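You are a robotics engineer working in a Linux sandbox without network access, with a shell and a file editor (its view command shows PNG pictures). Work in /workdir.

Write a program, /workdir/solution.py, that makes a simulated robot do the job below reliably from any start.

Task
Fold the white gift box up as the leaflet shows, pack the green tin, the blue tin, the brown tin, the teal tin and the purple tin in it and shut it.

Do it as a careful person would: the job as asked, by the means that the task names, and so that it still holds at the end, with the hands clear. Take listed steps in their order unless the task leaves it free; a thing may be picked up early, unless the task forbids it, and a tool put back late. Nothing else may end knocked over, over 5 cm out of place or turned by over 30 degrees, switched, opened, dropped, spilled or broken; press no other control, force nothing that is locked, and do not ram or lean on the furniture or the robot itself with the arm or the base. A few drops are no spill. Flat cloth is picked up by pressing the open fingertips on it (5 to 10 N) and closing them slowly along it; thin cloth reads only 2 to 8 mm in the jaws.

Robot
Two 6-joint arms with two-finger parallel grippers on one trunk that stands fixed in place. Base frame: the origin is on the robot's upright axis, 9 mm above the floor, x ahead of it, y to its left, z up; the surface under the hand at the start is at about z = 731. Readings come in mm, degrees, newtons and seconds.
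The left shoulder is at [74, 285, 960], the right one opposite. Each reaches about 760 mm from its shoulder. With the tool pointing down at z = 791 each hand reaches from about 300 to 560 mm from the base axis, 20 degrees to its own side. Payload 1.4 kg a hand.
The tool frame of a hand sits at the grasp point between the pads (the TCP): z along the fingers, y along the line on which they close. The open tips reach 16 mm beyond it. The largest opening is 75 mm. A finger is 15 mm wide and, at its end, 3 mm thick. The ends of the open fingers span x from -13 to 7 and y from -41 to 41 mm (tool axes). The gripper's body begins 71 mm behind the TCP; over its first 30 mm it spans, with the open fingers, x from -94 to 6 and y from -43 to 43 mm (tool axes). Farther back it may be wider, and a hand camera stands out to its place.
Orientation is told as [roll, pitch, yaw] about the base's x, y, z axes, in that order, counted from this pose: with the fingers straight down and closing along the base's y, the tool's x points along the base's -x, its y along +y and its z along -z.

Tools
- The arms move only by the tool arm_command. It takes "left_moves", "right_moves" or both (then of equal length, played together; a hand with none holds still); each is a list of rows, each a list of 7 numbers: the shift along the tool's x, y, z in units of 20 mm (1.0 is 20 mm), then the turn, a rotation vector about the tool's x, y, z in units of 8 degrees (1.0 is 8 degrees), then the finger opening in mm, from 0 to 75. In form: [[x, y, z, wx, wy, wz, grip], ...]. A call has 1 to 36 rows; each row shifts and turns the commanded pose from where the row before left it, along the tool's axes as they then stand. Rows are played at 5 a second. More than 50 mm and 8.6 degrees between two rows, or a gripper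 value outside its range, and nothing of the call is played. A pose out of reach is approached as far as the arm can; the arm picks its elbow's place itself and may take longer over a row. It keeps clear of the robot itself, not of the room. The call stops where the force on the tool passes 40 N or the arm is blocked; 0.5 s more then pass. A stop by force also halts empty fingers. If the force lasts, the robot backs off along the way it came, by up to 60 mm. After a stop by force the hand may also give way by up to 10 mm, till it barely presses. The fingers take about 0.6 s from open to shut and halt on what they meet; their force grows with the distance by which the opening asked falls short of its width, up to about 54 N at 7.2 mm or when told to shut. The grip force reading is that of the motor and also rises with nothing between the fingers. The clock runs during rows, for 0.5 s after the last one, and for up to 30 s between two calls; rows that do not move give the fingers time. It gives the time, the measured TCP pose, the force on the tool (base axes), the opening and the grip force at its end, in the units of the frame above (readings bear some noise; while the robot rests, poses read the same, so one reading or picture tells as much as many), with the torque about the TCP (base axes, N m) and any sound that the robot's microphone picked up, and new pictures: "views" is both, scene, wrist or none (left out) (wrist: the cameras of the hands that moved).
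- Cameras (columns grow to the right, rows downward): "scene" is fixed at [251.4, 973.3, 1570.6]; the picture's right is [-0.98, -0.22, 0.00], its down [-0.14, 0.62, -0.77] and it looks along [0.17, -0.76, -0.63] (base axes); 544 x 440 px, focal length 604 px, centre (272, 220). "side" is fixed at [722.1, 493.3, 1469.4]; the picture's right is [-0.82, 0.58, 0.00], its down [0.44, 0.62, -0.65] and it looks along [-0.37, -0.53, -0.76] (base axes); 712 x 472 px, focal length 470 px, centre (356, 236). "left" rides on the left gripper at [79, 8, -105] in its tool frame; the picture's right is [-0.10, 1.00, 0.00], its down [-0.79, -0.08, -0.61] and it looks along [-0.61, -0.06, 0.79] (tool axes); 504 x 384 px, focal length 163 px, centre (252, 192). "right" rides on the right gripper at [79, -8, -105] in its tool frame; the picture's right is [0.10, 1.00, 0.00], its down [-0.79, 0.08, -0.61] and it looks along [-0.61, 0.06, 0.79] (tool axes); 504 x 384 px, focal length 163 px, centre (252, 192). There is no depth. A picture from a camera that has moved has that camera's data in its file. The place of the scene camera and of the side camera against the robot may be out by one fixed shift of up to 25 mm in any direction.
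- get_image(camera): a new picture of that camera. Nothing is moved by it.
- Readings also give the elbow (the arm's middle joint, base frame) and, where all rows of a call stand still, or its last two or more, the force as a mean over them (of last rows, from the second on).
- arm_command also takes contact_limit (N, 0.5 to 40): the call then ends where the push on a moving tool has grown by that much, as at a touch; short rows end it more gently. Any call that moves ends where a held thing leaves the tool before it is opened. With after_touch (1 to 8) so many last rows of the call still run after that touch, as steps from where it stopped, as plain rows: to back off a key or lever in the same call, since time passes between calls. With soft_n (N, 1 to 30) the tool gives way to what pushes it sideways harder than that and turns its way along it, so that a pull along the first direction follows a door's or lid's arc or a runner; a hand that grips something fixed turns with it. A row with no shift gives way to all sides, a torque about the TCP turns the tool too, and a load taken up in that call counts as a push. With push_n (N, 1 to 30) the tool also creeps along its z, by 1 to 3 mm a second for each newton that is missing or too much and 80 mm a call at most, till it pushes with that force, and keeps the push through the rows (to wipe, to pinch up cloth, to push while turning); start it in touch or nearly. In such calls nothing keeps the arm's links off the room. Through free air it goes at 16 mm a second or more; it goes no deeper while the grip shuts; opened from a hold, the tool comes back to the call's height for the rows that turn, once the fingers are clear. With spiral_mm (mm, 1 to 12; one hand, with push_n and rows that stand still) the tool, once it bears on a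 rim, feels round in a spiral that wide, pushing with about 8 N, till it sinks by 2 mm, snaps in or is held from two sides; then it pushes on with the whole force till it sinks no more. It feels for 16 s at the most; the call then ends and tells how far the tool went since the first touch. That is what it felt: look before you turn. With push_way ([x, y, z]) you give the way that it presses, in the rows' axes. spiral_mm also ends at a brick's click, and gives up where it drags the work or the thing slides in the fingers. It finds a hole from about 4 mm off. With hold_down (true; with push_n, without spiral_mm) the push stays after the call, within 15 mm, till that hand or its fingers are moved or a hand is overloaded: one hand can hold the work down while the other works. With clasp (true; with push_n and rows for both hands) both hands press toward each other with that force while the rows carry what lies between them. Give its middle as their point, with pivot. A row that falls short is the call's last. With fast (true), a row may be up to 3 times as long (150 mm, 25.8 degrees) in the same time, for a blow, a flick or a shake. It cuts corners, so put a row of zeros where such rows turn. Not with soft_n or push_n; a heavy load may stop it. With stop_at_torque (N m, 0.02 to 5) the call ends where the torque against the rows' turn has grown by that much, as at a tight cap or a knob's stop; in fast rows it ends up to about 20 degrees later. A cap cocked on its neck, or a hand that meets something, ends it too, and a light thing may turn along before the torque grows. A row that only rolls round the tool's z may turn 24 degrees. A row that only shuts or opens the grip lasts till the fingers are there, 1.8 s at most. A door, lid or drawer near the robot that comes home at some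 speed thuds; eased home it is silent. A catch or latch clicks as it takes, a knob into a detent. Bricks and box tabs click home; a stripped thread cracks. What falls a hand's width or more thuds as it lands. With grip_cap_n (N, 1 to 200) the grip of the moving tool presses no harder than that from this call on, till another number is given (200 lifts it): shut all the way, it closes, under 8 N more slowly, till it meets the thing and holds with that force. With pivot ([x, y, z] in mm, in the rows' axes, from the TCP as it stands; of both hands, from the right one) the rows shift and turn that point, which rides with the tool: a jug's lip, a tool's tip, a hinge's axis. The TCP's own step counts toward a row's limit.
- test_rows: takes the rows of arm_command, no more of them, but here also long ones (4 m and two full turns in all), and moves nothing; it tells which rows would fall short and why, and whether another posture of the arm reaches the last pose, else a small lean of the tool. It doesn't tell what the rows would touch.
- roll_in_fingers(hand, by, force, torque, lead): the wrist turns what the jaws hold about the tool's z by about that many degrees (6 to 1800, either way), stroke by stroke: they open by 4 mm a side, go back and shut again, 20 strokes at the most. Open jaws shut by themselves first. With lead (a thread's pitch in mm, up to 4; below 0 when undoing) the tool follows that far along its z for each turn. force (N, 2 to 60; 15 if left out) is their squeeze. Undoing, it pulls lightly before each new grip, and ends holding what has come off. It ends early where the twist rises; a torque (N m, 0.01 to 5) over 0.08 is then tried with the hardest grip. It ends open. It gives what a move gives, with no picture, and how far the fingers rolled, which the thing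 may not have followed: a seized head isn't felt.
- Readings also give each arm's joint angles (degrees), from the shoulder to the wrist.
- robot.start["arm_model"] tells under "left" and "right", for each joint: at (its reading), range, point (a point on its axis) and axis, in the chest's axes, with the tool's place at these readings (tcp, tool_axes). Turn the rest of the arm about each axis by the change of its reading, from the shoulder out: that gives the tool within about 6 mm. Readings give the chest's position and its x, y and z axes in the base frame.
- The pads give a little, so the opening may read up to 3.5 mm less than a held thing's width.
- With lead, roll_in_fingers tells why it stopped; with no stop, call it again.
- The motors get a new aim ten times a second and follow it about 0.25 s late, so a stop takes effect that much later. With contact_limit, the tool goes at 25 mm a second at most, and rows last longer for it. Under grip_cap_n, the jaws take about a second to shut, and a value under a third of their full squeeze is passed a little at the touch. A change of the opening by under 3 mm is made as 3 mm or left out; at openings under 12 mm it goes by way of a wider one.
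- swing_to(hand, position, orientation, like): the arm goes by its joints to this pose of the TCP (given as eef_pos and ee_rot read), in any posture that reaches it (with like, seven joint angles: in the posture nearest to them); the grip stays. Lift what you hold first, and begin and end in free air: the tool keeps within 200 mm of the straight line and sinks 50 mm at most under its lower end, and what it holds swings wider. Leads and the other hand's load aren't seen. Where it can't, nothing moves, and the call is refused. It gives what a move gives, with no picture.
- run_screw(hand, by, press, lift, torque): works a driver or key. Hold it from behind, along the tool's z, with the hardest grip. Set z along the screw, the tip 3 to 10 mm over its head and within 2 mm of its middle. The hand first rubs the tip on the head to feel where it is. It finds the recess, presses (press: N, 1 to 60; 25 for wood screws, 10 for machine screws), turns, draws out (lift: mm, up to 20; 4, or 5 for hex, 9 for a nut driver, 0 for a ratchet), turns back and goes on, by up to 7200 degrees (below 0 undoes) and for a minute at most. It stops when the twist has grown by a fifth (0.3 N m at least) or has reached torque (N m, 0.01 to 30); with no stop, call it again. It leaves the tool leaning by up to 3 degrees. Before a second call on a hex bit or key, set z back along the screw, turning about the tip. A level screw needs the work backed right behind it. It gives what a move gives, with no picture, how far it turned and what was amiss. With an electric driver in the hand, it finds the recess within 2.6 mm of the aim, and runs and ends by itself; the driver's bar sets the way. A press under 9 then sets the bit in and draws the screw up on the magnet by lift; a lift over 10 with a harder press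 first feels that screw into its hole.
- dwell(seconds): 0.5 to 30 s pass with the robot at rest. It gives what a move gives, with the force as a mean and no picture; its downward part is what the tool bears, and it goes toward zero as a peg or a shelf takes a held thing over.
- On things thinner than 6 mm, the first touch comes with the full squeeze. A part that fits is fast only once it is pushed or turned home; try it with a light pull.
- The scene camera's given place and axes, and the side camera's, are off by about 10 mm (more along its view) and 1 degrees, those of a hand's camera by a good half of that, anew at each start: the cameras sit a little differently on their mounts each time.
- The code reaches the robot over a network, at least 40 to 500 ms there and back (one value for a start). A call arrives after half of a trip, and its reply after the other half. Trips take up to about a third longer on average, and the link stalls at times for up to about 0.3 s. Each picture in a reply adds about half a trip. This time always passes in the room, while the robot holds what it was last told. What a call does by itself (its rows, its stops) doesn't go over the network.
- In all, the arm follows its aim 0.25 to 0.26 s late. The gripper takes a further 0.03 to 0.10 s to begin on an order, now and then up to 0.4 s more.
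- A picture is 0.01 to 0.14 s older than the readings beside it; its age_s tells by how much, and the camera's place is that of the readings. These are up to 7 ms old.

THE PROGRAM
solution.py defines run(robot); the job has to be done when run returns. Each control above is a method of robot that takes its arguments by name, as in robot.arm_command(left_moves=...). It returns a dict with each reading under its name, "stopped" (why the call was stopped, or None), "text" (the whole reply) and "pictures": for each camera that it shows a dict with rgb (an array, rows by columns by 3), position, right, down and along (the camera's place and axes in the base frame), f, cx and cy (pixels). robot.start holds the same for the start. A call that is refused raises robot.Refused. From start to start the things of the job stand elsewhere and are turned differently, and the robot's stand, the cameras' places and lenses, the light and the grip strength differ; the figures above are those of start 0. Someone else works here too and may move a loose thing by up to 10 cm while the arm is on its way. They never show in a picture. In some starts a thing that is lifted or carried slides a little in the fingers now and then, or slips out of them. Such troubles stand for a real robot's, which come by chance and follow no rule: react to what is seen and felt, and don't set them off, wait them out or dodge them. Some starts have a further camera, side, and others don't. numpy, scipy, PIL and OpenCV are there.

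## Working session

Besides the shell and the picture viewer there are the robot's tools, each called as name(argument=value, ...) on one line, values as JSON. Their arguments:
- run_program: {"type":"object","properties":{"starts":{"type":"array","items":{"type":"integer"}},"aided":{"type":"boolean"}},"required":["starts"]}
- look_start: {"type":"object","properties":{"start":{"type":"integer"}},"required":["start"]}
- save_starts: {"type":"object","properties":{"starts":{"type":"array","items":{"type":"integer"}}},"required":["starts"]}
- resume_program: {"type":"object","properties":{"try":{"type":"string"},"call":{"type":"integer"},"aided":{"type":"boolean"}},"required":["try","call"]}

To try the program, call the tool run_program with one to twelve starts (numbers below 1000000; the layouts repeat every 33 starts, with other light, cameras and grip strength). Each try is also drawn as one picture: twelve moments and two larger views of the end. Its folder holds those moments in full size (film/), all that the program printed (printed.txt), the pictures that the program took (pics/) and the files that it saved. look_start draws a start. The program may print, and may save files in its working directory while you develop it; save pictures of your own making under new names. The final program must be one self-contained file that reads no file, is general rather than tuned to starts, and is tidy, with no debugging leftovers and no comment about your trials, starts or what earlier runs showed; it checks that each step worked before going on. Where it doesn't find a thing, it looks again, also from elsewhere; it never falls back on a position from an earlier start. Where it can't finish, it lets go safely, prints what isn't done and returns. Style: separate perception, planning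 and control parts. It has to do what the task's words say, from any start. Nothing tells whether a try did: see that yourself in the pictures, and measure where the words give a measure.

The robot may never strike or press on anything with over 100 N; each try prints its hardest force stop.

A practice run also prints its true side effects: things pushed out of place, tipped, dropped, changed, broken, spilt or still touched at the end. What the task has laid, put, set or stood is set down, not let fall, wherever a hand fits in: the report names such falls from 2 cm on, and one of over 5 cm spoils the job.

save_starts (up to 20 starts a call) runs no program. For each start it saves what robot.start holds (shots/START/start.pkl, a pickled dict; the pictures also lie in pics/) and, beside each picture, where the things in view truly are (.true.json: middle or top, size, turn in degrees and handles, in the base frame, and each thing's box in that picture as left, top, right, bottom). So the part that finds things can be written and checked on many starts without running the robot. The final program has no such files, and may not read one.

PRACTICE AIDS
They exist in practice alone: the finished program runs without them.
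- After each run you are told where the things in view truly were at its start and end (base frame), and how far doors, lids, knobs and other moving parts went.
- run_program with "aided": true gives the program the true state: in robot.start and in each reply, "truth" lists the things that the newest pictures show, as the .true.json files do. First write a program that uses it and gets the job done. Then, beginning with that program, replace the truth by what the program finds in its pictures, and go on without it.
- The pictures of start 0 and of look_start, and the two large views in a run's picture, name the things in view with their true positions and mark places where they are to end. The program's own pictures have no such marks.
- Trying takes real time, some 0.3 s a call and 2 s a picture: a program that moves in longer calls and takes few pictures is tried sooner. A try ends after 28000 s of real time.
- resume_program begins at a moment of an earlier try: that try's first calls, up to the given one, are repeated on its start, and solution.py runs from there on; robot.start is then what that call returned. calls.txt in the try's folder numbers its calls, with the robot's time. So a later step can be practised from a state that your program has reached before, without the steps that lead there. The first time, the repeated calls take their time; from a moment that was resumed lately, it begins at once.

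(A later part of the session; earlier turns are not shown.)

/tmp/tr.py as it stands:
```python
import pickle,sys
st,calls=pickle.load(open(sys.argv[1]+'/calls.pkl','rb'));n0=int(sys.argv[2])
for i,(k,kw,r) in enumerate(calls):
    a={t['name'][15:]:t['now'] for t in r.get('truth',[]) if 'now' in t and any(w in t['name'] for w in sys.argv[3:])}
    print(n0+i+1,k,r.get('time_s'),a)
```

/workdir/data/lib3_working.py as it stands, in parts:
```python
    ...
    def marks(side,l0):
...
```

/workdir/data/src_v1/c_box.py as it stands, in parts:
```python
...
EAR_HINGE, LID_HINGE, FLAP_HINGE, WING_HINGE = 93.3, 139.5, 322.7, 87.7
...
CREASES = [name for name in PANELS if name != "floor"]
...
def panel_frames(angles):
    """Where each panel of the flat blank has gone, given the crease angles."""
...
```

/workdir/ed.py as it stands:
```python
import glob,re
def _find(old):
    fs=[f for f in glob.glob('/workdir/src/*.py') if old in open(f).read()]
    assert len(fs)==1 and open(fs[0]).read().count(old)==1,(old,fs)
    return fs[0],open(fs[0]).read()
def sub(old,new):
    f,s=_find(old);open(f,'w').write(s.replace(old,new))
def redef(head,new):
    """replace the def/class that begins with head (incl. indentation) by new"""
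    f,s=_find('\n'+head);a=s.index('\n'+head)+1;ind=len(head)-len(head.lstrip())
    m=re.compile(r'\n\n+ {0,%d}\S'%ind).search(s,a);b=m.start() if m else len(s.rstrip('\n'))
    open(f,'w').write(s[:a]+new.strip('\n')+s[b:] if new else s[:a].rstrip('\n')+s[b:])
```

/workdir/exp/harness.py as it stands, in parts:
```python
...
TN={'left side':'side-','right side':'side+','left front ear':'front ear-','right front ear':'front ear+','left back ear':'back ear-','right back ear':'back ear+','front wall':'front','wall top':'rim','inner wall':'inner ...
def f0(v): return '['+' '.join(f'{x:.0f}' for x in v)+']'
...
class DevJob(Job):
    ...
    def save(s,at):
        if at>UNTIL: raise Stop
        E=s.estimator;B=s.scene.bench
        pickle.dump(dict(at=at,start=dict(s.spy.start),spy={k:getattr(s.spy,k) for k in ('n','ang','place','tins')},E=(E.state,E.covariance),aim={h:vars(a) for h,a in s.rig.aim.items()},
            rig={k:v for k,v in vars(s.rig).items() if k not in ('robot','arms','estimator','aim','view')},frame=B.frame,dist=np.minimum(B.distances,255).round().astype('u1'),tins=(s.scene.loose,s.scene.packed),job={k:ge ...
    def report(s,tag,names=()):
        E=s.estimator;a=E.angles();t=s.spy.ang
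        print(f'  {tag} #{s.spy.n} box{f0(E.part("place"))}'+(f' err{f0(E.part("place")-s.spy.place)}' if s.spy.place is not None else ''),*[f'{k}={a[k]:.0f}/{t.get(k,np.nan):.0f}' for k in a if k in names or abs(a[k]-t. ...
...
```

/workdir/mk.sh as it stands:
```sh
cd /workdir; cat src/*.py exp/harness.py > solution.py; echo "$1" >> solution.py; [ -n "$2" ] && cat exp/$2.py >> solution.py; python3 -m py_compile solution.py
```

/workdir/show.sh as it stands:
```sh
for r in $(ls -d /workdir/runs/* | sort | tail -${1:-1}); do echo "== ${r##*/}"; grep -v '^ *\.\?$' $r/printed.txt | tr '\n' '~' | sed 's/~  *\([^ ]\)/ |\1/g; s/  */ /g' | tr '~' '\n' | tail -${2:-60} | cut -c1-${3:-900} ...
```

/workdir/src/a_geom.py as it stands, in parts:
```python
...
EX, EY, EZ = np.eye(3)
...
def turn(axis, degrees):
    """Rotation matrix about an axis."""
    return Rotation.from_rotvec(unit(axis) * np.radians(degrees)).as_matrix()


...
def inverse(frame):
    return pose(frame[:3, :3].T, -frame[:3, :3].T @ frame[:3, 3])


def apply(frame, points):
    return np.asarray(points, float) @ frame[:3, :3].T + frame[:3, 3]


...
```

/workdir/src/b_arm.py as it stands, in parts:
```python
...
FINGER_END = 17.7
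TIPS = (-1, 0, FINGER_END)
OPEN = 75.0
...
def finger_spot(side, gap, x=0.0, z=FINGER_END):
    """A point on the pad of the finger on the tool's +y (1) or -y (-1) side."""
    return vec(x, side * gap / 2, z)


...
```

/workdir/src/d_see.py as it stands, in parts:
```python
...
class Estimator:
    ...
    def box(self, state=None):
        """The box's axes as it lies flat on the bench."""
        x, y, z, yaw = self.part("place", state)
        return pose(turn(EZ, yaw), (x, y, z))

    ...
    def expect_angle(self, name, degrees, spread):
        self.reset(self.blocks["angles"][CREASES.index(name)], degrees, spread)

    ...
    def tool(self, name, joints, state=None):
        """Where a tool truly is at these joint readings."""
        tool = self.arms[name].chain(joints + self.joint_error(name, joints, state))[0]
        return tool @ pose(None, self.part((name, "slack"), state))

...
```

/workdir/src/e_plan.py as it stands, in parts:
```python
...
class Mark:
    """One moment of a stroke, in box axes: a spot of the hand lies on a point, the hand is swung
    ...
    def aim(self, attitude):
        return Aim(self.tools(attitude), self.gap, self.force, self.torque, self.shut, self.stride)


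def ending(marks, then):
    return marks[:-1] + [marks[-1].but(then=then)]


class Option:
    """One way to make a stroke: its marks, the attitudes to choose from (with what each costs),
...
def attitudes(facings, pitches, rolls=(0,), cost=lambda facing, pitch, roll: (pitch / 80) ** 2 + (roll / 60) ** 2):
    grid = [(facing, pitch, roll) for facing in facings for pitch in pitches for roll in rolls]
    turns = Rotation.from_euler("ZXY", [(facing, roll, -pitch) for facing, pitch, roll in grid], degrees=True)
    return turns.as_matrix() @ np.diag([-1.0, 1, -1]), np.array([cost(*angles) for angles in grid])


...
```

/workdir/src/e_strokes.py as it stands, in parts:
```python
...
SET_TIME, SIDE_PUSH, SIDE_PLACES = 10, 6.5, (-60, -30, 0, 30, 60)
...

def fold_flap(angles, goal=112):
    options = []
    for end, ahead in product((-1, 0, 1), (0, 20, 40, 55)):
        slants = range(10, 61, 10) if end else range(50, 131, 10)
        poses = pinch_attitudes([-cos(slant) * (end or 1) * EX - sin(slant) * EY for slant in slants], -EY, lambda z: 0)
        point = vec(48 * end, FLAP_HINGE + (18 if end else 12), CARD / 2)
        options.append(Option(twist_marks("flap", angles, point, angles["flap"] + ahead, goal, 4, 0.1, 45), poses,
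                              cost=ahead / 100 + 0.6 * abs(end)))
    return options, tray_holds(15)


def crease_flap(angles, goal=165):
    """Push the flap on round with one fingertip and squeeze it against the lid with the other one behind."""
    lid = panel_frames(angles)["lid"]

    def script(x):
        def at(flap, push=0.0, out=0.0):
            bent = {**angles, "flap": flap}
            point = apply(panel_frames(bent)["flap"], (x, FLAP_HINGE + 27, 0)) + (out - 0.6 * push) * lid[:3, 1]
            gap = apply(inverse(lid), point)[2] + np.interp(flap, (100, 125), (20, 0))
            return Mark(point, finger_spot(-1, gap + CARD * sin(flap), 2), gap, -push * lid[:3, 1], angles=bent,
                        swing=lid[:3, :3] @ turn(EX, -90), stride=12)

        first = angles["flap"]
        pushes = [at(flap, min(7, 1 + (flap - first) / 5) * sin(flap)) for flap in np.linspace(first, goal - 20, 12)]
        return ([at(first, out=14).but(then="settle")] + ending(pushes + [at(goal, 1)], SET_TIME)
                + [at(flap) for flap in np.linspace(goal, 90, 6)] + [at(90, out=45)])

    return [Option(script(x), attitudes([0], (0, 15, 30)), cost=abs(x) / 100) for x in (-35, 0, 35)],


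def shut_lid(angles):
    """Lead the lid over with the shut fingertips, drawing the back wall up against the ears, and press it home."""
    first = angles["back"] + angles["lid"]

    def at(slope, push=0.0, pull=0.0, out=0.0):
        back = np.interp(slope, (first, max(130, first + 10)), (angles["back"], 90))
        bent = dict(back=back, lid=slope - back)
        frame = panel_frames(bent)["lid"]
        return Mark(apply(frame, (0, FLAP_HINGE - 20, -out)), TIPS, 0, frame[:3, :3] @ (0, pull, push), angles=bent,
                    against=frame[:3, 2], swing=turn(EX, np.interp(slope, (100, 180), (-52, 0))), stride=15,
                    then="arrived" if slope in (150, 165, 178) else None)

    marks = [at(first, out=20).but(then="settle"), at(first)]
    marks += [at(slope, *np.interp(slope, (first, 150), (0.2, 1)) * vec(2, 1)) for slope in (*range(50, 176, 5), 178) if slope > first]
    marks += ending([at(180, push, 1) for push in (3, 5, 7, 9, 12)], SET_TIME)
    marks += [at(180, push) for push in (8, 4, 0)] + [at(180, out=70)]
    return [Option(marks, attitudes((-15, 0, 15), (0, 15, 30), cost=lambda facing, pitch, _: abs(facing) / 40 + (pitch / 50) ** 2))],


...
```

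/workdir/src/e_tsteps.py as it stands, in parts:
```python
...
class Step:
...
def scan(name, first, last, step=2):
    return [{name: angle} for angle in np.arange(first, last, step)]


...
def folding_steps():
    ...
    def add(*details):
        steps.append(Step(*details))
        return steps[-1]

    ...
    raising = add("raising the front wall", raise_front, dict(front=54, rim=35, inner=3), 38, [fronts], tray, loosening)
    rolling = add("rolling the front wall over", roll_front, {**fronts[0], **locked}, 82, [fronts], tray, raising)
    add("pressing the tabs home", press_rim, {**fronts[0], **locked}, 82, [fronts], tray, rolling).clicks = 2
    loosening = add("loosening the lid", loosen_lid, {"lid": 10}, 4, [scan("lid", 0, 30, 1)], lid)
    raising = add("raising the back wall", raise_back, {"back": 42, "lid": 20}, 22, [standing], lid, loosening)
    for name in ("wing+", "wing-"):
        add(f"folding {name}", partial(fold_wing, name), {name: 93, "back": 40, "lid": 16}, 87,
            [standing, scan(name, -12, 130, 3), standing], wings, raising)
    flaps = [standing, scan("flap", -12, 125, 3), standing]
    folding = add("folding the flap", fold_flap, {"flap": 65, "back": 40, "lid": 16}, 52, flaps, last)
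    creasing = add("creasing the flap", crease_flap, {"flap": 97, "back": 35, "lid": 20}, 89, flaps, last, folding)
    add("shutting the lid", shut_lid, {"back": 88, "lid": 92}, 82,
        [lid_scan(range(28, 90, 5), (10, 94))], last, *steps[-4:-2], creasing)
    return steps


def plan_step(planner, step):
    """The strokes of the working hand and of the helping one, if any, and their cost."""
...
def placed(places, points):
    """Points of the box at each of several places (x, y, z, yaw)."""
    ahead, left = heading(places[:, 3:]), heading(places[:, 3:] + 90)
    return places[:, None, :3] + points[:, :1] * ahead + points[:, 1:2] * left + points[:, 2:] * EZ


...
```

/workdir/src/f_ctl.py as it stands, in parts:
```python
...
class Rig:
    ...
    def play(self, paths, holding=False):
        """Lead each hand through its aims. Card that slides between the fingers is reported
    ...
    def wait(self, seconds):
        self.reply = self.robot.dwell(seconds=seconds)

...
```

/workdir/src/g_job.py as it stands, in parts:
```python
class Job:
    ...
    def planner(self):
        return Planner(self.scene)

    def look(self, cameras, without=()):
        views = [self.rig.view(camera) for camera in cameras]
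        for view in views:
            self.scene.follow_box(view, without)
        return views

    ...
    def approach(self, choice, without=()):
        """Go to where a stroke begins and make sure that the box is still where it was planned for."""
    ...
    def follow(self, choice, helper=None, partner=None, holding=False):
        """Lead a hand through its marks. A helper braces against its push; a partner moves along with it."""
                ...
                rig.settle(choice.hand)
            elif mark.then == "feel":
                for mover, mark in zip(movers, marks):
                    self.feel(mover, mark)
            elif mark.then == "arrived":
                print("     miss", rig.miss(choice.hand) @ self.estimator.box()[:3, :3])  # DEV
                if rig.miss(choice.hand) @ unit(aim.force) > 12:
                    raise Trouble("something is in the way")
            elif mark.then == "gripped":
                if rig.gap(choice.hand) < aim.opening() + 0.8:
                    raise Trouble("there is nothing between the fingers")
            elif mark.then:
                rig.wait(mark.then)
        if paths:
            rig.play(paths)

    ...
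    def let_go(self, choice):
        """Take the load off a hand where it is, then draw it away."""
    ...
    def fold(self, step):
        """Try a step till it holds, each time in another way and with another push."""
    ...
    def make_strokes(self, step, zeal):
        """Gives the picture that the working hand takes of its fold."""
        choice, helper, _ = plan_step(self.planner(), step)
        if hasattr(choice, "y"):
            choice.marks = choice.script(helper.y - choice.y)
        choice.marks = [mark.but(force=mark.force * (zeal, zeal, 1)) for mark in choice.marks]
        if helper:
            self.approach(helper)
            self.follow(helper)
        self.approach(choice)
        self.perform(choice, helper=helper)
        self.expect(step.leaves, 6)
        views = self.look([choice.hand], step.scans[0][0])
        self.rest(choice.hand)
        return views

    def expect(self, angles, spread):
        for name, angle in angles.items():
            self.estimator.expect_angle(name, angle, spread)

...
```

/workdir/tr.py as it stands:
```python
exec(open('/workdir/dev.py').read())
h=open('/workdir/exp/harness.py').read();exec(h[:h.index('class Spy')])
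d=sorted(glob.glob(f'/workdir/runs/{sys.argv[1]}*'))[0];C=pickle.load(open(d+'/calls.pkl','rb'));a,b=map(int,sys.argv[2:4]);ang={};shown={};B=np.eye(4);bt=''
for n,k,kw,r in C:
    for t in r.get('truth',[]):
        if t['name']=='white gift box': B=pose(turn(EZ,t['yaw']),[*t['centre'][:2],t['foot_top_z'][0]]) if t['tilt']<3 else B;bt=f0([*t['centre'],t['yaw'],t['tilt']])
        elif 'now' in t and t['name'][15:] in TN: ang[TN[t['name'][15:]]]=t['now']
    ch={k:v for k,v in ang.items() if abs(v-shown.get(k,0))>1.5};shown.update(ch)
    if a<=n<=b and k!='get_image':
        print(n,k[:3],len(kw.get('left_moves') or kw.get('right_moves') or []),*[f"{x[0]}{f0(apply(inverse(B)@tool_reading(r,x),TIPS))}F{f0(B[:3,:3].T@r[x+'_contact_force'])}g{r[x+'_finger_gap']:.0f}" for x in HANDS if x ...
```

```bash
cd /workdir && python3 tr.py 078 908 1010 | cut -c1-150; python3 vw.py 078 945 957
```

```text
910 arm 2 l[3 245 205]F[-0 -1 0]g45 [398 48 739 5 0]
912 arm 1 l[3 245 205]F[4 2 1]g45 [398 48 739 5 0]
914 arm 1 l[2 243 204]F[-3 -0 -2]g45 [398 48 739 5 0]
916 arm 1 l[2 242 205]F[2 1 -0]g45 [398 48 739 5 0]
918 arm 14 l[1 213 166]F[-0 2 3]g10 [398 48 739 5 0] flap=161 lid=23 back=35
919 dwe 0 [398 48 739 5 0]
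921 arm 11 l[2 253 223]F[-1 -1 -1]g48 [398 48 739 5 0] flap=94 lid=16 back=38
924 arm 19 l[11 279 236]F[-1 -1 0]g75 [398 48 739 5 0]
930 arm 23 l[-0 248 149]F[-2 -2 0]g0 [398 48 739 5 0]
933 arm 2 l[0 248 148]F[-2 -0 -0]g0 [398 48 739 5 0]
935 arm 1 l[2 247 150]F[-0 -0 0]g0 [398 48 739 5 0]
937 arm 36 l[-1 -34 140]F[-3 3 1]g0 [398 48 739 5 0] lid=54 rim=89 inner=90 front=89 side-=89 side+=89
939 arm 1 l[-0 -42 128]F[-3 4 0]g0 [398 48 739 5 0] lid=59
941 arm 3 l[-1 -60 85]F[1 -1 2]g0 [398 48 739 5 0] lid=75
943 arm 3 l[-1 -64 47]F[-2 3 1]g0 [398 48 739 5 0] lid=89
945 arm 5 l[-2 -63 38]F[1 1 10]g0 [398 48 739 5 0] lid=92
946 dwe 0 [398 48 739 5 0]
948 arm 8 l[0 -59 114]F[-0 1 -1]g0 [398 48 739 5 0] lid=73
951 arm 25 l[24 360 238]F[4 2 2]g75 [398 48 739 5 0] flap=83 lid=39
953 arm 11 l[-38 366 237]F[-2 -2 -2]g75 [398 48 739 5 0]
959 arm 8 l[2 173 222]F[-1 1 -1]g48 [398 48 739 5 0] back=32 back ear-=83
962 arm 2 l[1 173 222]F[1 0 1]g48 [398 48 739 5 0]
964 arm 1 l[-1 173 222]F[-1 -1 -1]g48 [398 48 739 5 0]
966 arm 1 l[0 172 225]F[0 0 -1]g48 [398 48 739 5 0]
968 arm 14 l[-4 165 181]F[1 1 4]g33 [399 48 739 5 0] flap=81 lid=76 back=-0 back ear-=81
969 dwe 0 [399 48 739 5 0]
971 arm 11 l[-1 178 252]F[-5 0 -4]g48 [399 48 739 5 0] lid=49 back=16
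974 arm 15 l[10 280 237]F[-3 -0 -1]g75 [399 48 739 5 0]
980 arm 18 l[3 225 198]F[-0 0 3]g48 [399 48 739 5 0]
983 arm 2 l[3 224 197]F[1 1 1]g48 [399 48 739 5 0]
985 arm 14 l[-12 206 146]F[-3 -1 1]g34 [400 45 739 6 0] flap=114 lid=60 back=0
986 dwe 0 [400 45 739 6 0]
988 arm 11 l[2 237 221]F[-3 -1 -3]g49 [403 45 739 6 0] flap=94 lid=46 back=14
991 arm 17 l[12 283 237]F[-2 -1 -2]g75 [403 45 739 6 0]
997 arm 24 l[1 239 143]F[1 0 0]g0 [403 45 739 6 0]
1000 arm 2 l[3 238 142]F[-3 -1 -0]g0 [403 45 739 6 0]
1002 arm 33 l[-3 37 188]F[-4 6 10]g0 [446 -60 739 4 0] lid=74 back=45 back ear-=101 back ear+=100
1004 arm 3 l[-3 33 184]F[-5 7 16]g0 [469 -92 739 5 0] flap=101 back=47 back ear-=111 back ear+=112
1006 arm 11 l[-51 52 236]F[2 -2 1]g0 [469 -92 739 5 0] flap=94 lid=46 back ear-=81
1008 arm 26 l[-47 424 237]F[-1 0 -0]g75 [469 -92 739 5 0]
```

View /workdir/v/m.png

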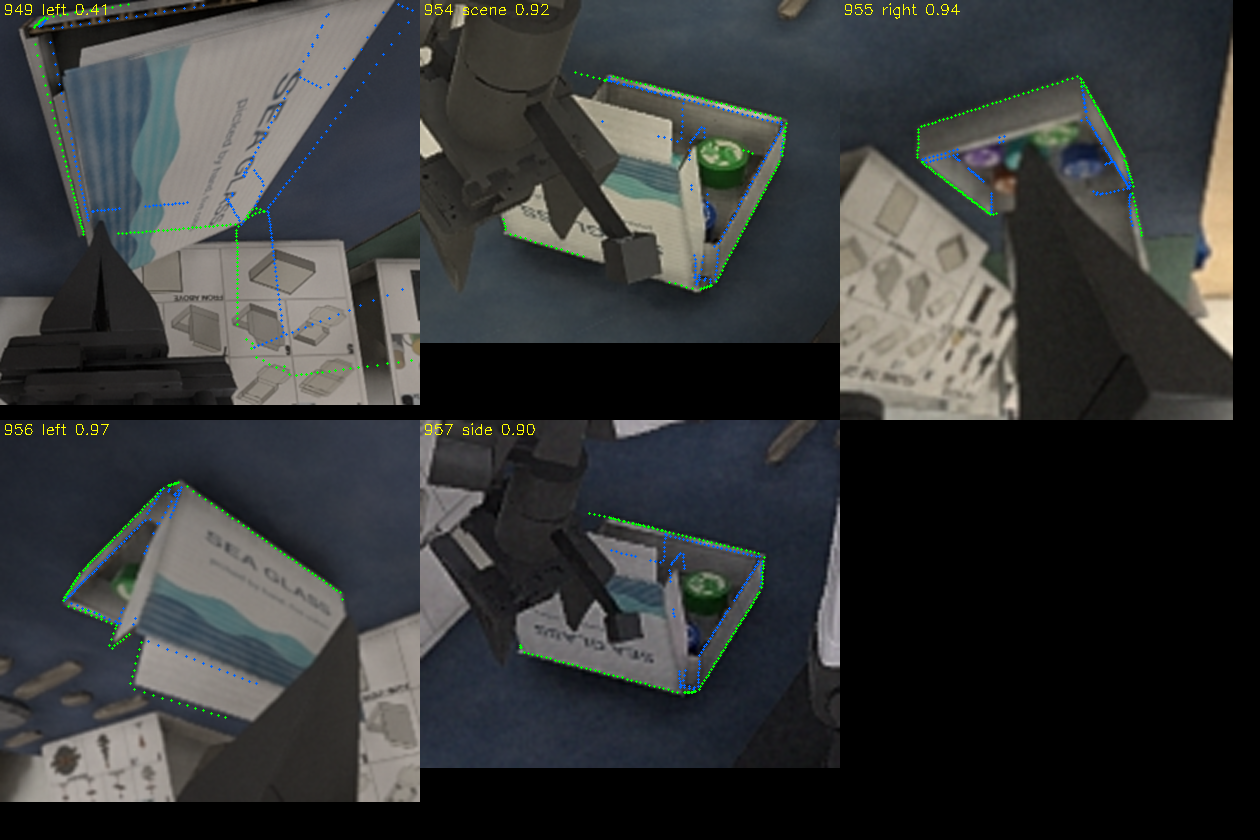

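```bash
cd /workdir && cat > exp/x4.py <<'EOF'
def _x(s):
    rig,E=s.rig,s.estimator;c,_,_=plan_step(s.planner(),s.steps[-1]);s.approach(c);s.look(['scene']);c.marks=c.marks[:-4];s.follow(c)
    def go(tag,*rs):
        rig.play({c.hand:[Mark((0,y,z),TIPS,0,(0,-p,-F),stride=8).aim(c.attitude).placed(E.box()) for y,z,F,p in rs]})
        return f"{tag}{f0(apply(inverse(E.box())@rig.tool(c.hand),TIPS)[1:])}"+'/'.join(f"{s.spy.ang[k]:.1f}" for k in ('back','lid','flap'))
    s.save(50);print(s.spy.n,[TN.get(t['name'][15:]) for t in rig.reply['truth']])
    for y,F,p in ((-67,12,1),(-67,12,-2),(-67,12,-4),(-67,12,4),(-67,20,0),(-67,28,0),(-80,12,0),(-80,25,-3)):
        a=go('',(y,52,0,0),*[(y,44,F*k/5,p*k/5) for k in range(6)]);rig.wait(3)
        print(y,F,p,a,go('',*[(y,44,F*k/5,p*k/5) for k in (4,3,2,1,0)],(y,58,0,0)))
DevJob.run=_x
EOF
./mk.sh "RESUME=('078_start5',20)" x4
```

```text
(no output)
```

resume_program(try="078_start5", call=928, aided=true)

```text
start 5: the program ran to its end; ended at 1739 s after 63 calls; force stops 0; side effects: glass box lid is still touched; picture: runs/079_start5/film.png
truly, at the start (base frame, mm): white gift box middle [378.0, 47.0, 739.0], turned -2.0 degrees; tin middle [264.0, -175.0, 750.0], turned 125.0 degrees; white gift box inside top [378.0, 49.0, 740.0], turned -2.0 degrees; tin middle [385.0, -234.0, 750.0], turned 14.0 degrees; tin middle [685.0, -129.0, 750.0], turned 140.0 degrees; tin middle [490.0, -208.0, 750.0], turned -169.0 degrees; tin middle [610.0, -216.0, 750.0], turned -102.0 degrees; white gift box left side middle [265.0, 51.0, 739.0], turned to 0.0 degrees (shut 90.0, open 0.0); white gift box left front ear middle [262.0, -69.0, 739.0], turned to 0.0 degrees (shut 90.0, open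 0.0); white gift box left back ear middle [269.0, 169.0, 739.0], turned to 0.0 degrees (shut 90.0, open 0.0); white gift box front wall middle [375.0, -71.0, 739.0], turned to -0.0 degrees (shut 90.0, open 0.0); white gift box inner wall middle [373.0, -120.0, 739.0], turned to 0.0 degrees (shut 90.0, open 0.0); white gift box wall top middle [374.0, -96.0, 739.0], turned to 0.0 degrees (shut 90.0, open 0.0); white gift box back wall middle [382.0, 166.0, 739.0], turned to -0.0 degrees (shut 90.0, open 0.0); white gift box right side middle [491.0, 44.0, 739.0], turned to 0.0 degrees (shut 90.0, open 0.0); driftwood stick middle [289.0, -392.0, 746.0], turned -97.0 degrees
truly, at the end (base frame, mm): white gift box middle [398.0, 48.0, 739.0], turned 5.0 degrees; tin middle [355.0, -1.0, 753.0], turned 126.0 degrees; white gift box inside top [398.0, 50.0, 740.0], turned 5.0 degrees; tin middle [345.0, 93.0, 753.0], turned 16.0 degrees; tin middle [396.0, 46.0, 753.0], turned -168.0 degrees; tin middle [444.0, 16.0, 753.0], turned -100.0 degrees; white gift box wall top middle [407.0, -45.0, 782.0], turned to 88.7 degrees (shut 90.0, open 0.0); white gift box lid flap middle [406.0, -35.0, 775.0], turned to 93.5 degrees (shut 90.0, open 0.0); white gift box inner wall middle [406.0, -41.0, 761.0], turned to 90.4 degrees (shut 90.0, open 0.0); white gift box front wall middle [407.0, -48.0, 760.0], turned to 89.3 degrees (shut 90.0, open 0.0); white gift box lid middle [398.0, 56.0, 787.0], turned to 89.9 degrees (shut 90.0, open 0.0); white gift box left lid wing middle [312.0, 44.0, 770.0], turned to 93.0 degrees (shut 90.0, open 0.0); white gift box left side middle [307.0, 40.0, 760.0], turned to 89.5 degrees (shut 90.0, open 0.0); white gift box right side middle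 [490.0, 56.0, 760.0], turned to 89.5 degrees (shut 90.0, open 0.0); white gift box back wall middle [390.0, 146.0, 760.0], turned to 86.8 degrees (shut 90.0, open 0.0); white gift box left back ear middle [323.0, 135.0, 760.0], turned to 89.3 degrees (shut 90.0, open 0.0)
truly, parts that move: white gift box left side turns from 90 (shut) to 0 (open) degrees: 0 at the start, 0 to 89.5 on the way, 89.5 at the end; white gift box left front ear turns from 90 (shut) to 0 (open) degrees: 0 at the start, 0 to 0 on the way, 0 at the end; white gift box left back ear turns from 90 (shut) to 0 (open) degrees: 0 at the start, 0 to 89.3 on the way, 89.3 at the end; white gift box front wall turns from 90 (shut) to 0 (open) degrees: -0 at the start, -0 to 89.3 on the way, 89.3 at the end; white gift box inner wall turns from 90 (shut) to 0 (open) degrees: 0 at the start, 0 to 90.4 on the way, 90.4 at the end; white gift box wall top turns from 90 (shut) to 0 (open) degrees: 0 at the start, 0 to 88.7 on the way, 88.7 at the end; white gift box back wall turns from 90 (shut) to 0 (open) degrees: -0 at the start, -0 to 86.8 on the way, 86.8 at the end; white gift box right side turns from 90 (shut) to 0 (open) degrees: 0 at the start, 0 to 89.5 on the way, 89.5 at the end
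                                                                                                                                                                                                                                                                                                                                                                                                                                                                                                                                                                                                                                                                                                                                                                                                                                                                                                                                                                                                                                                                                                                                                                                                                                                                                                                                                                                                                                                                                                                                                                                                                                                                                                                                                                                                                                                                                                                                                                                                                                                                                                                                                                                                                                                                                                                                                                                                                                                                                                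                                                                                                  .
```

```bash
cd /workdir && ./show.sh 1 80 1500
```

```text
== 079_start5
 miss [3.3 6.1 0.5] |miss [3.1 5.1 1.4] |miss [3.7 5.9 4.5] |l[0 241](-0,15,0) #932 
951 [None, None, None, None, None, None, None, 'rim', 'flap', 'inner', 'front', 'lid', 'wing-', 'side-', 'wing+', 'side+']
-67 12 1 [-71 42]38.4/92.0/93.3 [-68 58]38.4/87.9/93.4
-67 12 -2 [-66 42]38.4/93.6/93.4 [-68 57]38.4/89.4/93.4
-67 12 -4 [-65 42]38.4/94.7/93.3 [-67 56]38.4/90.3/93.3
-67 12 4 [-71 42]38.4/91.5/96.4 [-67 58]38.4/89.8/93.5
-67 20 0 [-70 42]38.4/94.8/93.8 [-67 57]38.4/89.8/93.5
-67 28 0 [-66 39]38.4/94.7/94.2 [-68 56]38.4/89.9/93.5
-80 12 0 [-80 42]38.4/93.4/93.4 [-78 57]38.4/90.0/93.4
-80 25 -3 [-74 41]38.4/94.9/94.0 [-78 58]38.4/89.9/93.5
END 107s cpu 1s calls 991 views 2 every row is in reach
```

```bash
cd /workdir && grep -l click runs/*/printed.txt | tr '\n' ' '; grep -h "click" runs/0[345]*/printed.txt | head -5 | cut -c1-200; grep -v '^ *\.\?$' runs/063_start5/printed.txt | head -12 | cut -c1-200; grep -n "extra" runs/063_start5/solution.py | cut -c1-250; tail -22 runs/063_start5/calls.txt | cut -c1-150; ls v start0/pics
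```

```text
runs/045_start5/printed.txt runs/075_start5/printed.txt    !! 201 ['heard: click, click']
414 up | r aim[-1 -60 54] at[-1 -59 52] F[-0 0 -2] g60.1/1 [403 -20 739 -19 0] 
     88.5 89.2 90.9
416 shut | r aim[-1 -85 54] at[-3 -91 53] F[0 -1 -0] g0.0/39 [408 -9 739 -20 0] back=87 lid=91 flap=88
     91.0 86.9 87.9
418 press | r aim[-1 -85 46] at[-2 -90 45] F[0 -1 2] g0.0/39 [408 -9 739 -20 0] lid=93 flap=86
     93.4 87.3 86.2
420 press | r aim[-1 -85 46] at[-2 -91 40] F[0 -1 2] g0.0/39 [408 -9 739 -20 0] 
     94.0 88.0 85.9
422 press | r aim[-1 -85 46] at[-2 -91 40] F[0 -1 5] g0.0/39 [408 -9 739 -20 0] 
     94.1 88.0 85.7
424 press | r aim[-1 -85 46] at[-2 -91 40] F[0 -0 11] g0.0/39 [408 -9 739 -20 0] 
     94.1 87.9 85.7
1065:            extra=[l for l in r['text'].split('\n') if not l.startswith(('stops so','left_','right_','time_s','chest','left joints allow','right joints allow','taken'))]
1066:            if extra: print('   !!',s.n,[e.replace('hand out of reach, approached as far as the arm can','')[:90] for e in extra if 'so far' not in e])
426 1055.9 s arm_command
427 1056.1 s get_image
428 1057.8 s arm_command
429 1058.0 s get_image
430 1059.2 s arm_command
431 1060.1 s arm_command
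432 1060.2 s get_image
433 1061.4 s arm_command
434 1062.3 s arm_command
435 1062.5 s get_image
436 1063.8 s arm_command
437 1064.7 s arm_command
438 1064.8 s get_image
439 1095.6 s dwell
440 1096.5 s arm_command
441 1096.6 s get_image
442 1127.4 s dwell
443 1128.2 s arm_command
444 1128.4 s get_image
445 1159.1 s dwell
446 1160.0 s arm_command
447 1160.2 s get_image
start0/pics:
000_left.json
000_left.png
000_right.json
000_right.png
000_scene.json
000_scene.png
000_side.json
000_side.png

v:
all_scene.png
all_side.png
blank.npy
blank.png
l4.png
leaf.png
m.png
m1.png
m2.png
```

```bash
cd /workdir && ls runs/063_start5/pics/*.png runs/063_start5/film | tr '\n' ' '; python3 - <<'EOF'
import cv2,glob,numpy as np
f=sorted(glob.glob('/workdir/runs/063_start5/pics/*.png'))
a=cv2.imread(f[-1]);b=cv2.imread(sorted(glob.glob('/workdir/runs/063_start5/film/*.png'))[-1])
a=cv2.resize(a[:260,80:420],None,fx=2,fy=2,interpolation=cv2.INTER_CUBIC);b=cv2.resize(b[170:343,200:420],None,fx=3,fy=3,interpolation=cv2.INTER_CUBIC)
cv2.imwrite('/workdir/v/m.png',np.hstack([a[:519],b[:519]]))
EOF
```

```text
runs/063_start5/pics/481_right.png runs/063_start5/pics/483_right.png runs/063_start5/pics/485_right.png runs/063_start5/pics/487_right.png runs/063_start5/pics/489_right.png runs/063_start5/pics/491_right.png runs/063_start5/pics/494_right.png runs/063_start5/pics/496_right.png runs/063_start5/pics/499_right.png runs/063_start5/pics/502_right.png runs/063_start5/pics/505_right.png runs/063_start5/pics/509_right.png runs/063_start5/pics/512_right.png runs/063_start5/pics/516_right.png  runs/063_start5/film: 00_1025s.png 01_1025s.png 02_1096s.png 03_1096s.png 04_1096s.png 05_1096s.png 06_1159s.png 07_1159s.png 08_1159s.png 09_1159s.png 10_1160s.png 11_1160s.png 
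```

View /workdir/v/m.png

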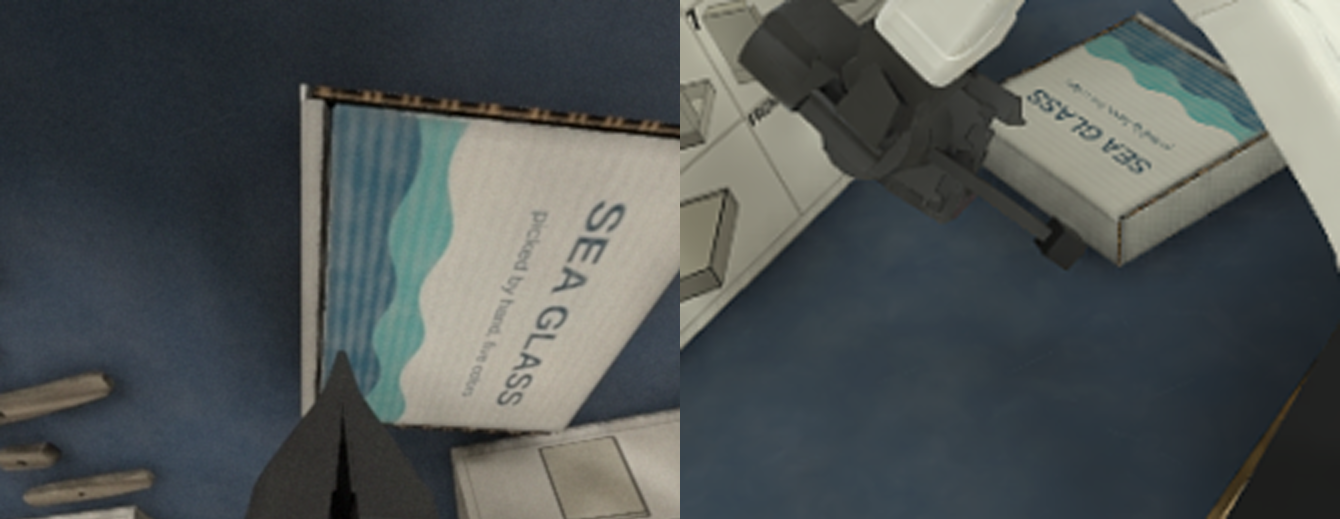

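```bash
cd /workdir && cat > /tmp/e.py <<'EOF'
exec(open('/workdir/ed.py').read())
redef('def crease_flap(','''
def push_lid(angles):
    """Push the lid over from behind, ending with one finger on the back wall and one on the lid."""
    def at(back, lid, along, force, gap=0, out=0):
        frame = panel_frames(dict(back=back, lid=lid))["lid"]
        return Mark(apply(frame, (0, LID_HINGE + along, -out)), (-1, -gap / 2 - 1, FINGER_END), gap, force * frame[:3, 2],
                    angles=dict(back=back, lid=lid), stride=12)

    slack = np.clip(angles["lid"] - 18, 0, 30)
    rows = [(60, 26 + slack, 165, 0.5), (72, 30 + slack, 100, 1, 30), (82, 32 + slack, 60, 1.5, 50),
            (90, 42 + slack / 2, 42, 2, 50), (90, 55 + slack / 5, 40, 3, 50)]
    rows = [row for row in rows[:-1] if row[0] + row[1] > angles["back"] + angles["lid"]] + rows[-1:]
    first = at(angles["back"], angles["lid"], rows[0][2], 0, *rows[0][4:], out=22)
    poses = attitudes((-12, 0, 12), (0, 15, 30), [-50], lambda facing, pitch, _: abs(facing) / 30 + (pitch / 80) ** 2)
    return [Option([first] + [at(*row) for row in rows], poses, away=(0, 45, 25))]


def tuck_flap():
    """Bring the lid down with one finger while the other one pushes the flap in behind the front wall,
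    then press the lid's front edge home."""
    def at(lid, gap, lean, inward=0.0, down=1.2, then=None):
        bent = dict(back=90, lid=lid)
        frame = panel_frames(bent)["lid"]
        return Mark(apply(frame, (0, FLAP_HINGE - np.interp(lid, (35, 45), (20, 27)), 0)), finger_spot(1, gap, -1), gap,
                    frame[:3, :3] @ (0, -inward, down), swing=turn(EX, lean), angles=bent, stride=10,
                    support=lid < 70, then=then)

    marks = [at(35, OPEN, 0, 0, 0, "settle"), at(45, OPEN, 0, 0, 0), at(55, OPEN, 5), at(62, OPEN, 12, then="arrived"),
             at(72, 60, 22, then="arrived")]
    marks += ending([at(72, gap, 22, inward) for gap, inward in np.linspace((46, 0), (27, 3), 7)], 1)
    marks += [at(76, 27, 26, 3), at(81.5, 27, 31, 3, 2, "arrived"), at(83, 36, 15, 0, 2), at(84, 60, 0, 0, 2),
              at(86, 60, -4, 0, 2, "alone")]
    marks += ending([at(91, 60, -4, 0, force) for force in (2, 4, 6, 8, 10, 12)], SET_TIME)
    marks += [at(90, 60, -4, 0, force) for force in (8, 4, 0)] + [at(lid, OPEN, -4, 0, 0) for lid in (80, 65, 50, 35)]
    return [Option(marks, attitudes([0], (0, 15, 30), cost=lambda _, pitch, __: (pitch / 40) ** 2))]
''')
redef('def shut_lid(','''
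def shut_lid(angles):
    return tuck_flap(), push_lid(angles)
''')
sub('def fold_flap(angles, goal=112):','def fold_flap(angles, goal=135):')
sub('''    for end, ahead in product((-1, 0, 1), (0, 20, 40, 55)):''','''    for end, ahead, rise in product((-1, 0, 1), (0, 20, 40, 55), (-5, -18)):''')
sub('goal, 4, 0.1, 45), poses,','goal, rise, 0.1, 45), poses,')
sub('''            elif mark.then == "gripped":''','''            elif mark.then == "alone":
                self.let_go(helper)
                helper = None
            elif mark.then == "gripped":''')
sub('''            self.follow(helper)
''','''            self.follow(helper)
        if step.strokes is shut_lid:
            self.expect(helper.marks[-1].angles, 6)
''')
sub('''    flaps = [standing, scan("flap", -12, 125, 3), standing]
    folding = add("folding the flap", fold_flap, {"flap": 65, "back": 40, "lid": 16}, 52, flaps, last)
    creasing = add("creasing the flap", crease_flap, {"flap": 97, "back": 35, "lid": 20}, 89, flaps, last, folding)
''','''    add("folding the flap", fold_flap, {"flap": 80, "back": 38, "lid": 14}, 68,
        [standing, scan("flap", -12, 125, 3), standing], last)
''')
sub('*steps[-4:-2], creasing)','*steps[-3:])')
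EOF
python3 /tmp/e.py && cat > exp/x3.py <<'EOF'
def _x(s):
    s.at=0;s.steps[17].strokes=lambda a:fold_flap(a)[:1];s.estimator.expect_angle('back',40,2);s.estimator.expect_angle('lid',16,2)
    for k in (17,18): s.fold(s.steps[k])
    s.rig.wait(30);s.look(['scene']);s.report('end',CREASES)
DevJob.run=_x;DevJob.ZEALS=(1,1)
EOF
./mk.sh "RESUME=('077_start5',18)" x3
```

```text
(no output)
```

resume_program(try="077_start5", call=880, aided=true)

```text
start 5: the program ran to its end; ended at 1699 s after 64 calls; force stops 0; side effects: none; picture: runs/080_start5/film.png
truly, at the start (base frame, mm): white gift box middle [378.0, 47.0, 739.0], turned -2.0 degrees; tin middle [264.0, -175.0, 750.0], turned 125.0 degrees; white gift box inside top [378.0, 49.0, 740.0], turned -2.0 degrees; tin middle [385.0, -234.0, 750.0], turned 14.0 degrees; tin middle [685.0, -129.0, 750.0], turned 140.0 degrees; tin middle [490.0, -208.0, 750.0], turned -169.0 degrees; tin middle [610.0, -216.0, 750.0], turned -102.0 degrees; white gift box left side middle [265.0, 51.0, 739.0], turned to 0.0 degrees (shut 90.0, open 0.0); white gift box left front ear middle [262.0, -69.0, 739.0], turned to 0.0 degrees (shut 90.0, open 0.0); white gift box left back ear middle [269.0, 169.0, 739.0], turned to 0.0 degrees (shut 90.0, open 0.0); white gift box front wall middle [375.0, -71.0, 739.0], turned to -0.0 degrees (shut 90.0, open 0.0); white gift box inner wall middle [373.0, -120.0, 739.0], turned to 0.0 degrees (shut 90.0, open 0.0); white gift box wall top middle [374.0, -96.0, 739.0], turned to 0.0 degrees (shut 90.0, open 0.0); white gift box back wall middle [382.0, 166.0, 739.0], turned to -0.0 degrees (shut 90.0, open 0.0); white gift box right side middle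 [491.0, 44.0, 739.0], turned to 0.0 degrees (shut 90.0, open 0.0); driftwood stick middle [289.0, -392.0, 746.0], turned -97.0 degrees
truly, at the end (base frame, mm): driftwood stick middle [289.0, -392.0, 746.0], turned -97.0 degrees; driftwood stick middle [347.0, -411.0, 746.0], turned -96.0 degrees; driftwood stick middle [409.0, -390.0, 746.0], turned -92.0 degrees; driftwood stick middle [467.0, -428.0, 746.0], turned -100.0 degrees; white gift box back wall middle [389.0, 145.0, 760.0], turned to 88.3 degrees (shut 90.0, open 0.0); driftwood stick middle [528.0, -412.0, 746.0], turned -93.0 degrees; stone tree base middle [401.0, -595.0, 867.0], turned -94.0 degrees; white gift box lid middle [398.0, 55.0, 778.0], turned to 93.8 degrees (shut 90.0, open 0.0); new spool middle [426.0, 596.0, 757.0], turned 176.0 degrees; leaflet middle [673.0, 189.0, 870.0], turned -90.0 degrees; drag knob middle [327.0, 603.0, 747.0], turned -94.0 degrees; white gift box left lid wing middle [312.0, 44.0, 762.0], turned to 92.6 degrees (shut 90.0, open 0.0); white gift box right side middle [490.0, 57.0, 760.0], turned to 89.4 degrees (shut 90.0, open 0.0); white gift box left side middle [307.0, 40.0, 760.0], turned to 89.4 degrees (shut 90.0, open 0.0); corroded spool middle [556.0, 588.0, 757.0], turned 176.0 degrees; white gift box wall top middle [407.0, -45.0, 782.0], turned to 88.7 degrees (shut 90.0, open 0.0)
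truly, parts that move: white gift box left side turns from 90 (shut) to 0 (open) degrees: 0 at the start, 0 to 89.4 on the way, 89.4 at the end; white gift box left front ear turns from 90 (shut) to 0 (open) degrees: 0 at the start, 0 to 0 on the way, 0 at the end; white gift box left back ear turns from 90 (shut) to 0 (open) degrees: 0 at the start, 0 to 90 on the way, 89.4 at the end; white gift box front wall turns from 90 (shut) to 0 (open) degrees: -0 at the start, -0 to 89.3 on the way, 89.3 at the end; white gift box inner wall turns from 90 (shut) to 0 (open) degrees: 0 at the start, 0 to 90.3 on the way, 90.3 at the end; white gift box wall top turns from 90 (shut) to 0 (open) degrees: 0 at the start, 0 to 88.7 on the way, 88.7 at the end; white gift box back wall turns from 90 (shut) to 0 (open) degrees: -0 at the start, -0 to 90.6 on the way, 88.3 at the end; white gift box right side turns from 90 (shut) to 0 (open) degrees: 0 at the start, 0 to 89.4 on the way, 89.4 at the end
                                                                                                                                                                                                                                                                                                                                                                                                                                                                                                                                                                                                                                                                                                                                                                                                                                                                                                                                                                                                                                                                                                                                                                                                                                                                                                                                                                                                                                                  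                                                                                                                                                                                                                                                                                                                                                                                                                                                                                                                                                                                                                                                                                                                                                                                                                                                                                                                                                                                                                                                                                                                                                .
```

```bash
cd /workdir && ./show.sh 1 80 1500; python3 tr.py 080 880 965 | cut -c1-150
```

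```text
== 080_start5
17 folding the flap #880 |l[0 238](0,30,47) #883 |check #905 box[400 48 736 5] err[2 1 -1 -0] front ear+=97/90 back=40/39 lid=15/16 flap=84/79
19 shutting the lid #905 |l[0 242](0,15,-50) #908 |miss [-2.1 2.1 0.4] |miss [-1.3 2.2 -1.9] |miss [-0.1 3.5 5.5] |r[0 4](0,15,-4) #913 |check #942 box[400 48 736 5] err[2 0 -1 -0] front ear+=97/90 back ear-=81/89 back=91/88 lid=87/94 |end #944 box[400 47 736 5] err[2 -1 -1 -0] side+=90/89 side-=89/89 front ear+=97/90 front ear-=84/90 back ear+=83/90 back ear-=81/89 front=89/89 rim=88/89 inner=93/90 back=92/88 lid=86/94 wing+=96/93 wing-=96/93 flap=81/86
END 136s cpu 14s calls 944 views 14 every row is in reach
882 arm 18 l[-23 255 223]F[-1 -2 -1]g60 [397 44 739 4 0] flap=3 lid=16 wing-=93 wing+=93 back=40 back ear-=85
885 arm 6 l[-2 237 190]F[-1 0 0]g60 [397 44 739 4 0] back ear+=85
887 arm 1 l[0 235 188]F[-0 1 0]g60 [397 44 739 4 0]
889 arm 1 l[1 234 187]F[-2 -0 -1]g60 [397 44 739 4 0]
891 arm 1 l[1 234 188]F[-3 -2 -1]g60 [397 44 739 4 0]
893 arm 8 l[1 234 188]F[-1 0 0]g2 [397 44 739 4 0]
895 arm 20 l[3 267 143]F[0 -1 -0]g2 [398 48 739 5 0] flap=132 back=26 back ear-=82
896 dwe 0 [398 48 739 5 0]
898 arm 15 l[-24 194 218]F[-2 4 -1]g24 [398 47 739 5 0] flap=79 back=39 back ear-=84
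901 arm 25 l[10 283 238]F[3 -1 2]g75 [398 47 739 5 0]
907 arm 22 l[-0 246 153]F[1 2 1]g0 [398 47 739 5 0]
910 arm 29 l[-3 83 54]F[0 1 5]g50 [398 47 739 5 0] lid=45 back=91 back ear-=90 back ear+=90 side-=89 side+=89
912 arm 21 r[2 -31 181]F[3 3 0]g75 [398 47 739 5 0]
915 arm 2 l[-3 83 54]F[-1 1 3]g50 r[2 -34 180]F[2 2 1]g75 [398 47 739 5 0]
917 arm 10 l[-6 86 42]F[1 0 -1]g50 r[4 -79 111]F[3 1 1]g75 [398 47 739 5 0] lid=62
919 arm 3 l[-4 87 43]F[1 -1 -0]g50 r[3 -80 84]F[2 1 2]g60 [398 47 739 5 0] lid=71
921 arm 8 l[-4 83 46]F[-1 1 -1]g50 r[1 -64 86]F[1 -3 1]g26 [398 48 739 5 0] flap=100 lid=79 back=85
922 dwe 0 [398 48 739 5 0]
924 arm 4 l[-4 82 46]F[1 2 -2]g50 r[1 -70 56]F[0 -2 3]g26 [398 48 739 5 0] lid=88
926 arm 7 l[-4 85 45]F[0 0 1]g50 r[2 -88 55]F[-2 -1 -0]g60 [398 48 739 5 0] flap=90 lid=89 back=88
928 arm 8 l[-4 131 70]F[-1 -1 0]g50 [398 48 739 5 0]
930 arm 7 r[-1 -87 41]F[-3 -4 13]g59 [398 48 739 5 0] flap=86 lid=94
931 dwe 0 [398 48 739 5 0]
933 arm 21 r[3 -35 182]F[-3 -3 -2]g75 [398 48 739 5 0]
936 arm 23 r[-100 -407 240]F[1 -1 1]g75 [398 48 739 5 0]
938 arm 21 l[11 282 238]F[-3 -0 -3]g75 [398 48 739 5 0]
943 dwe 0 [398 48 739 5 0]
```

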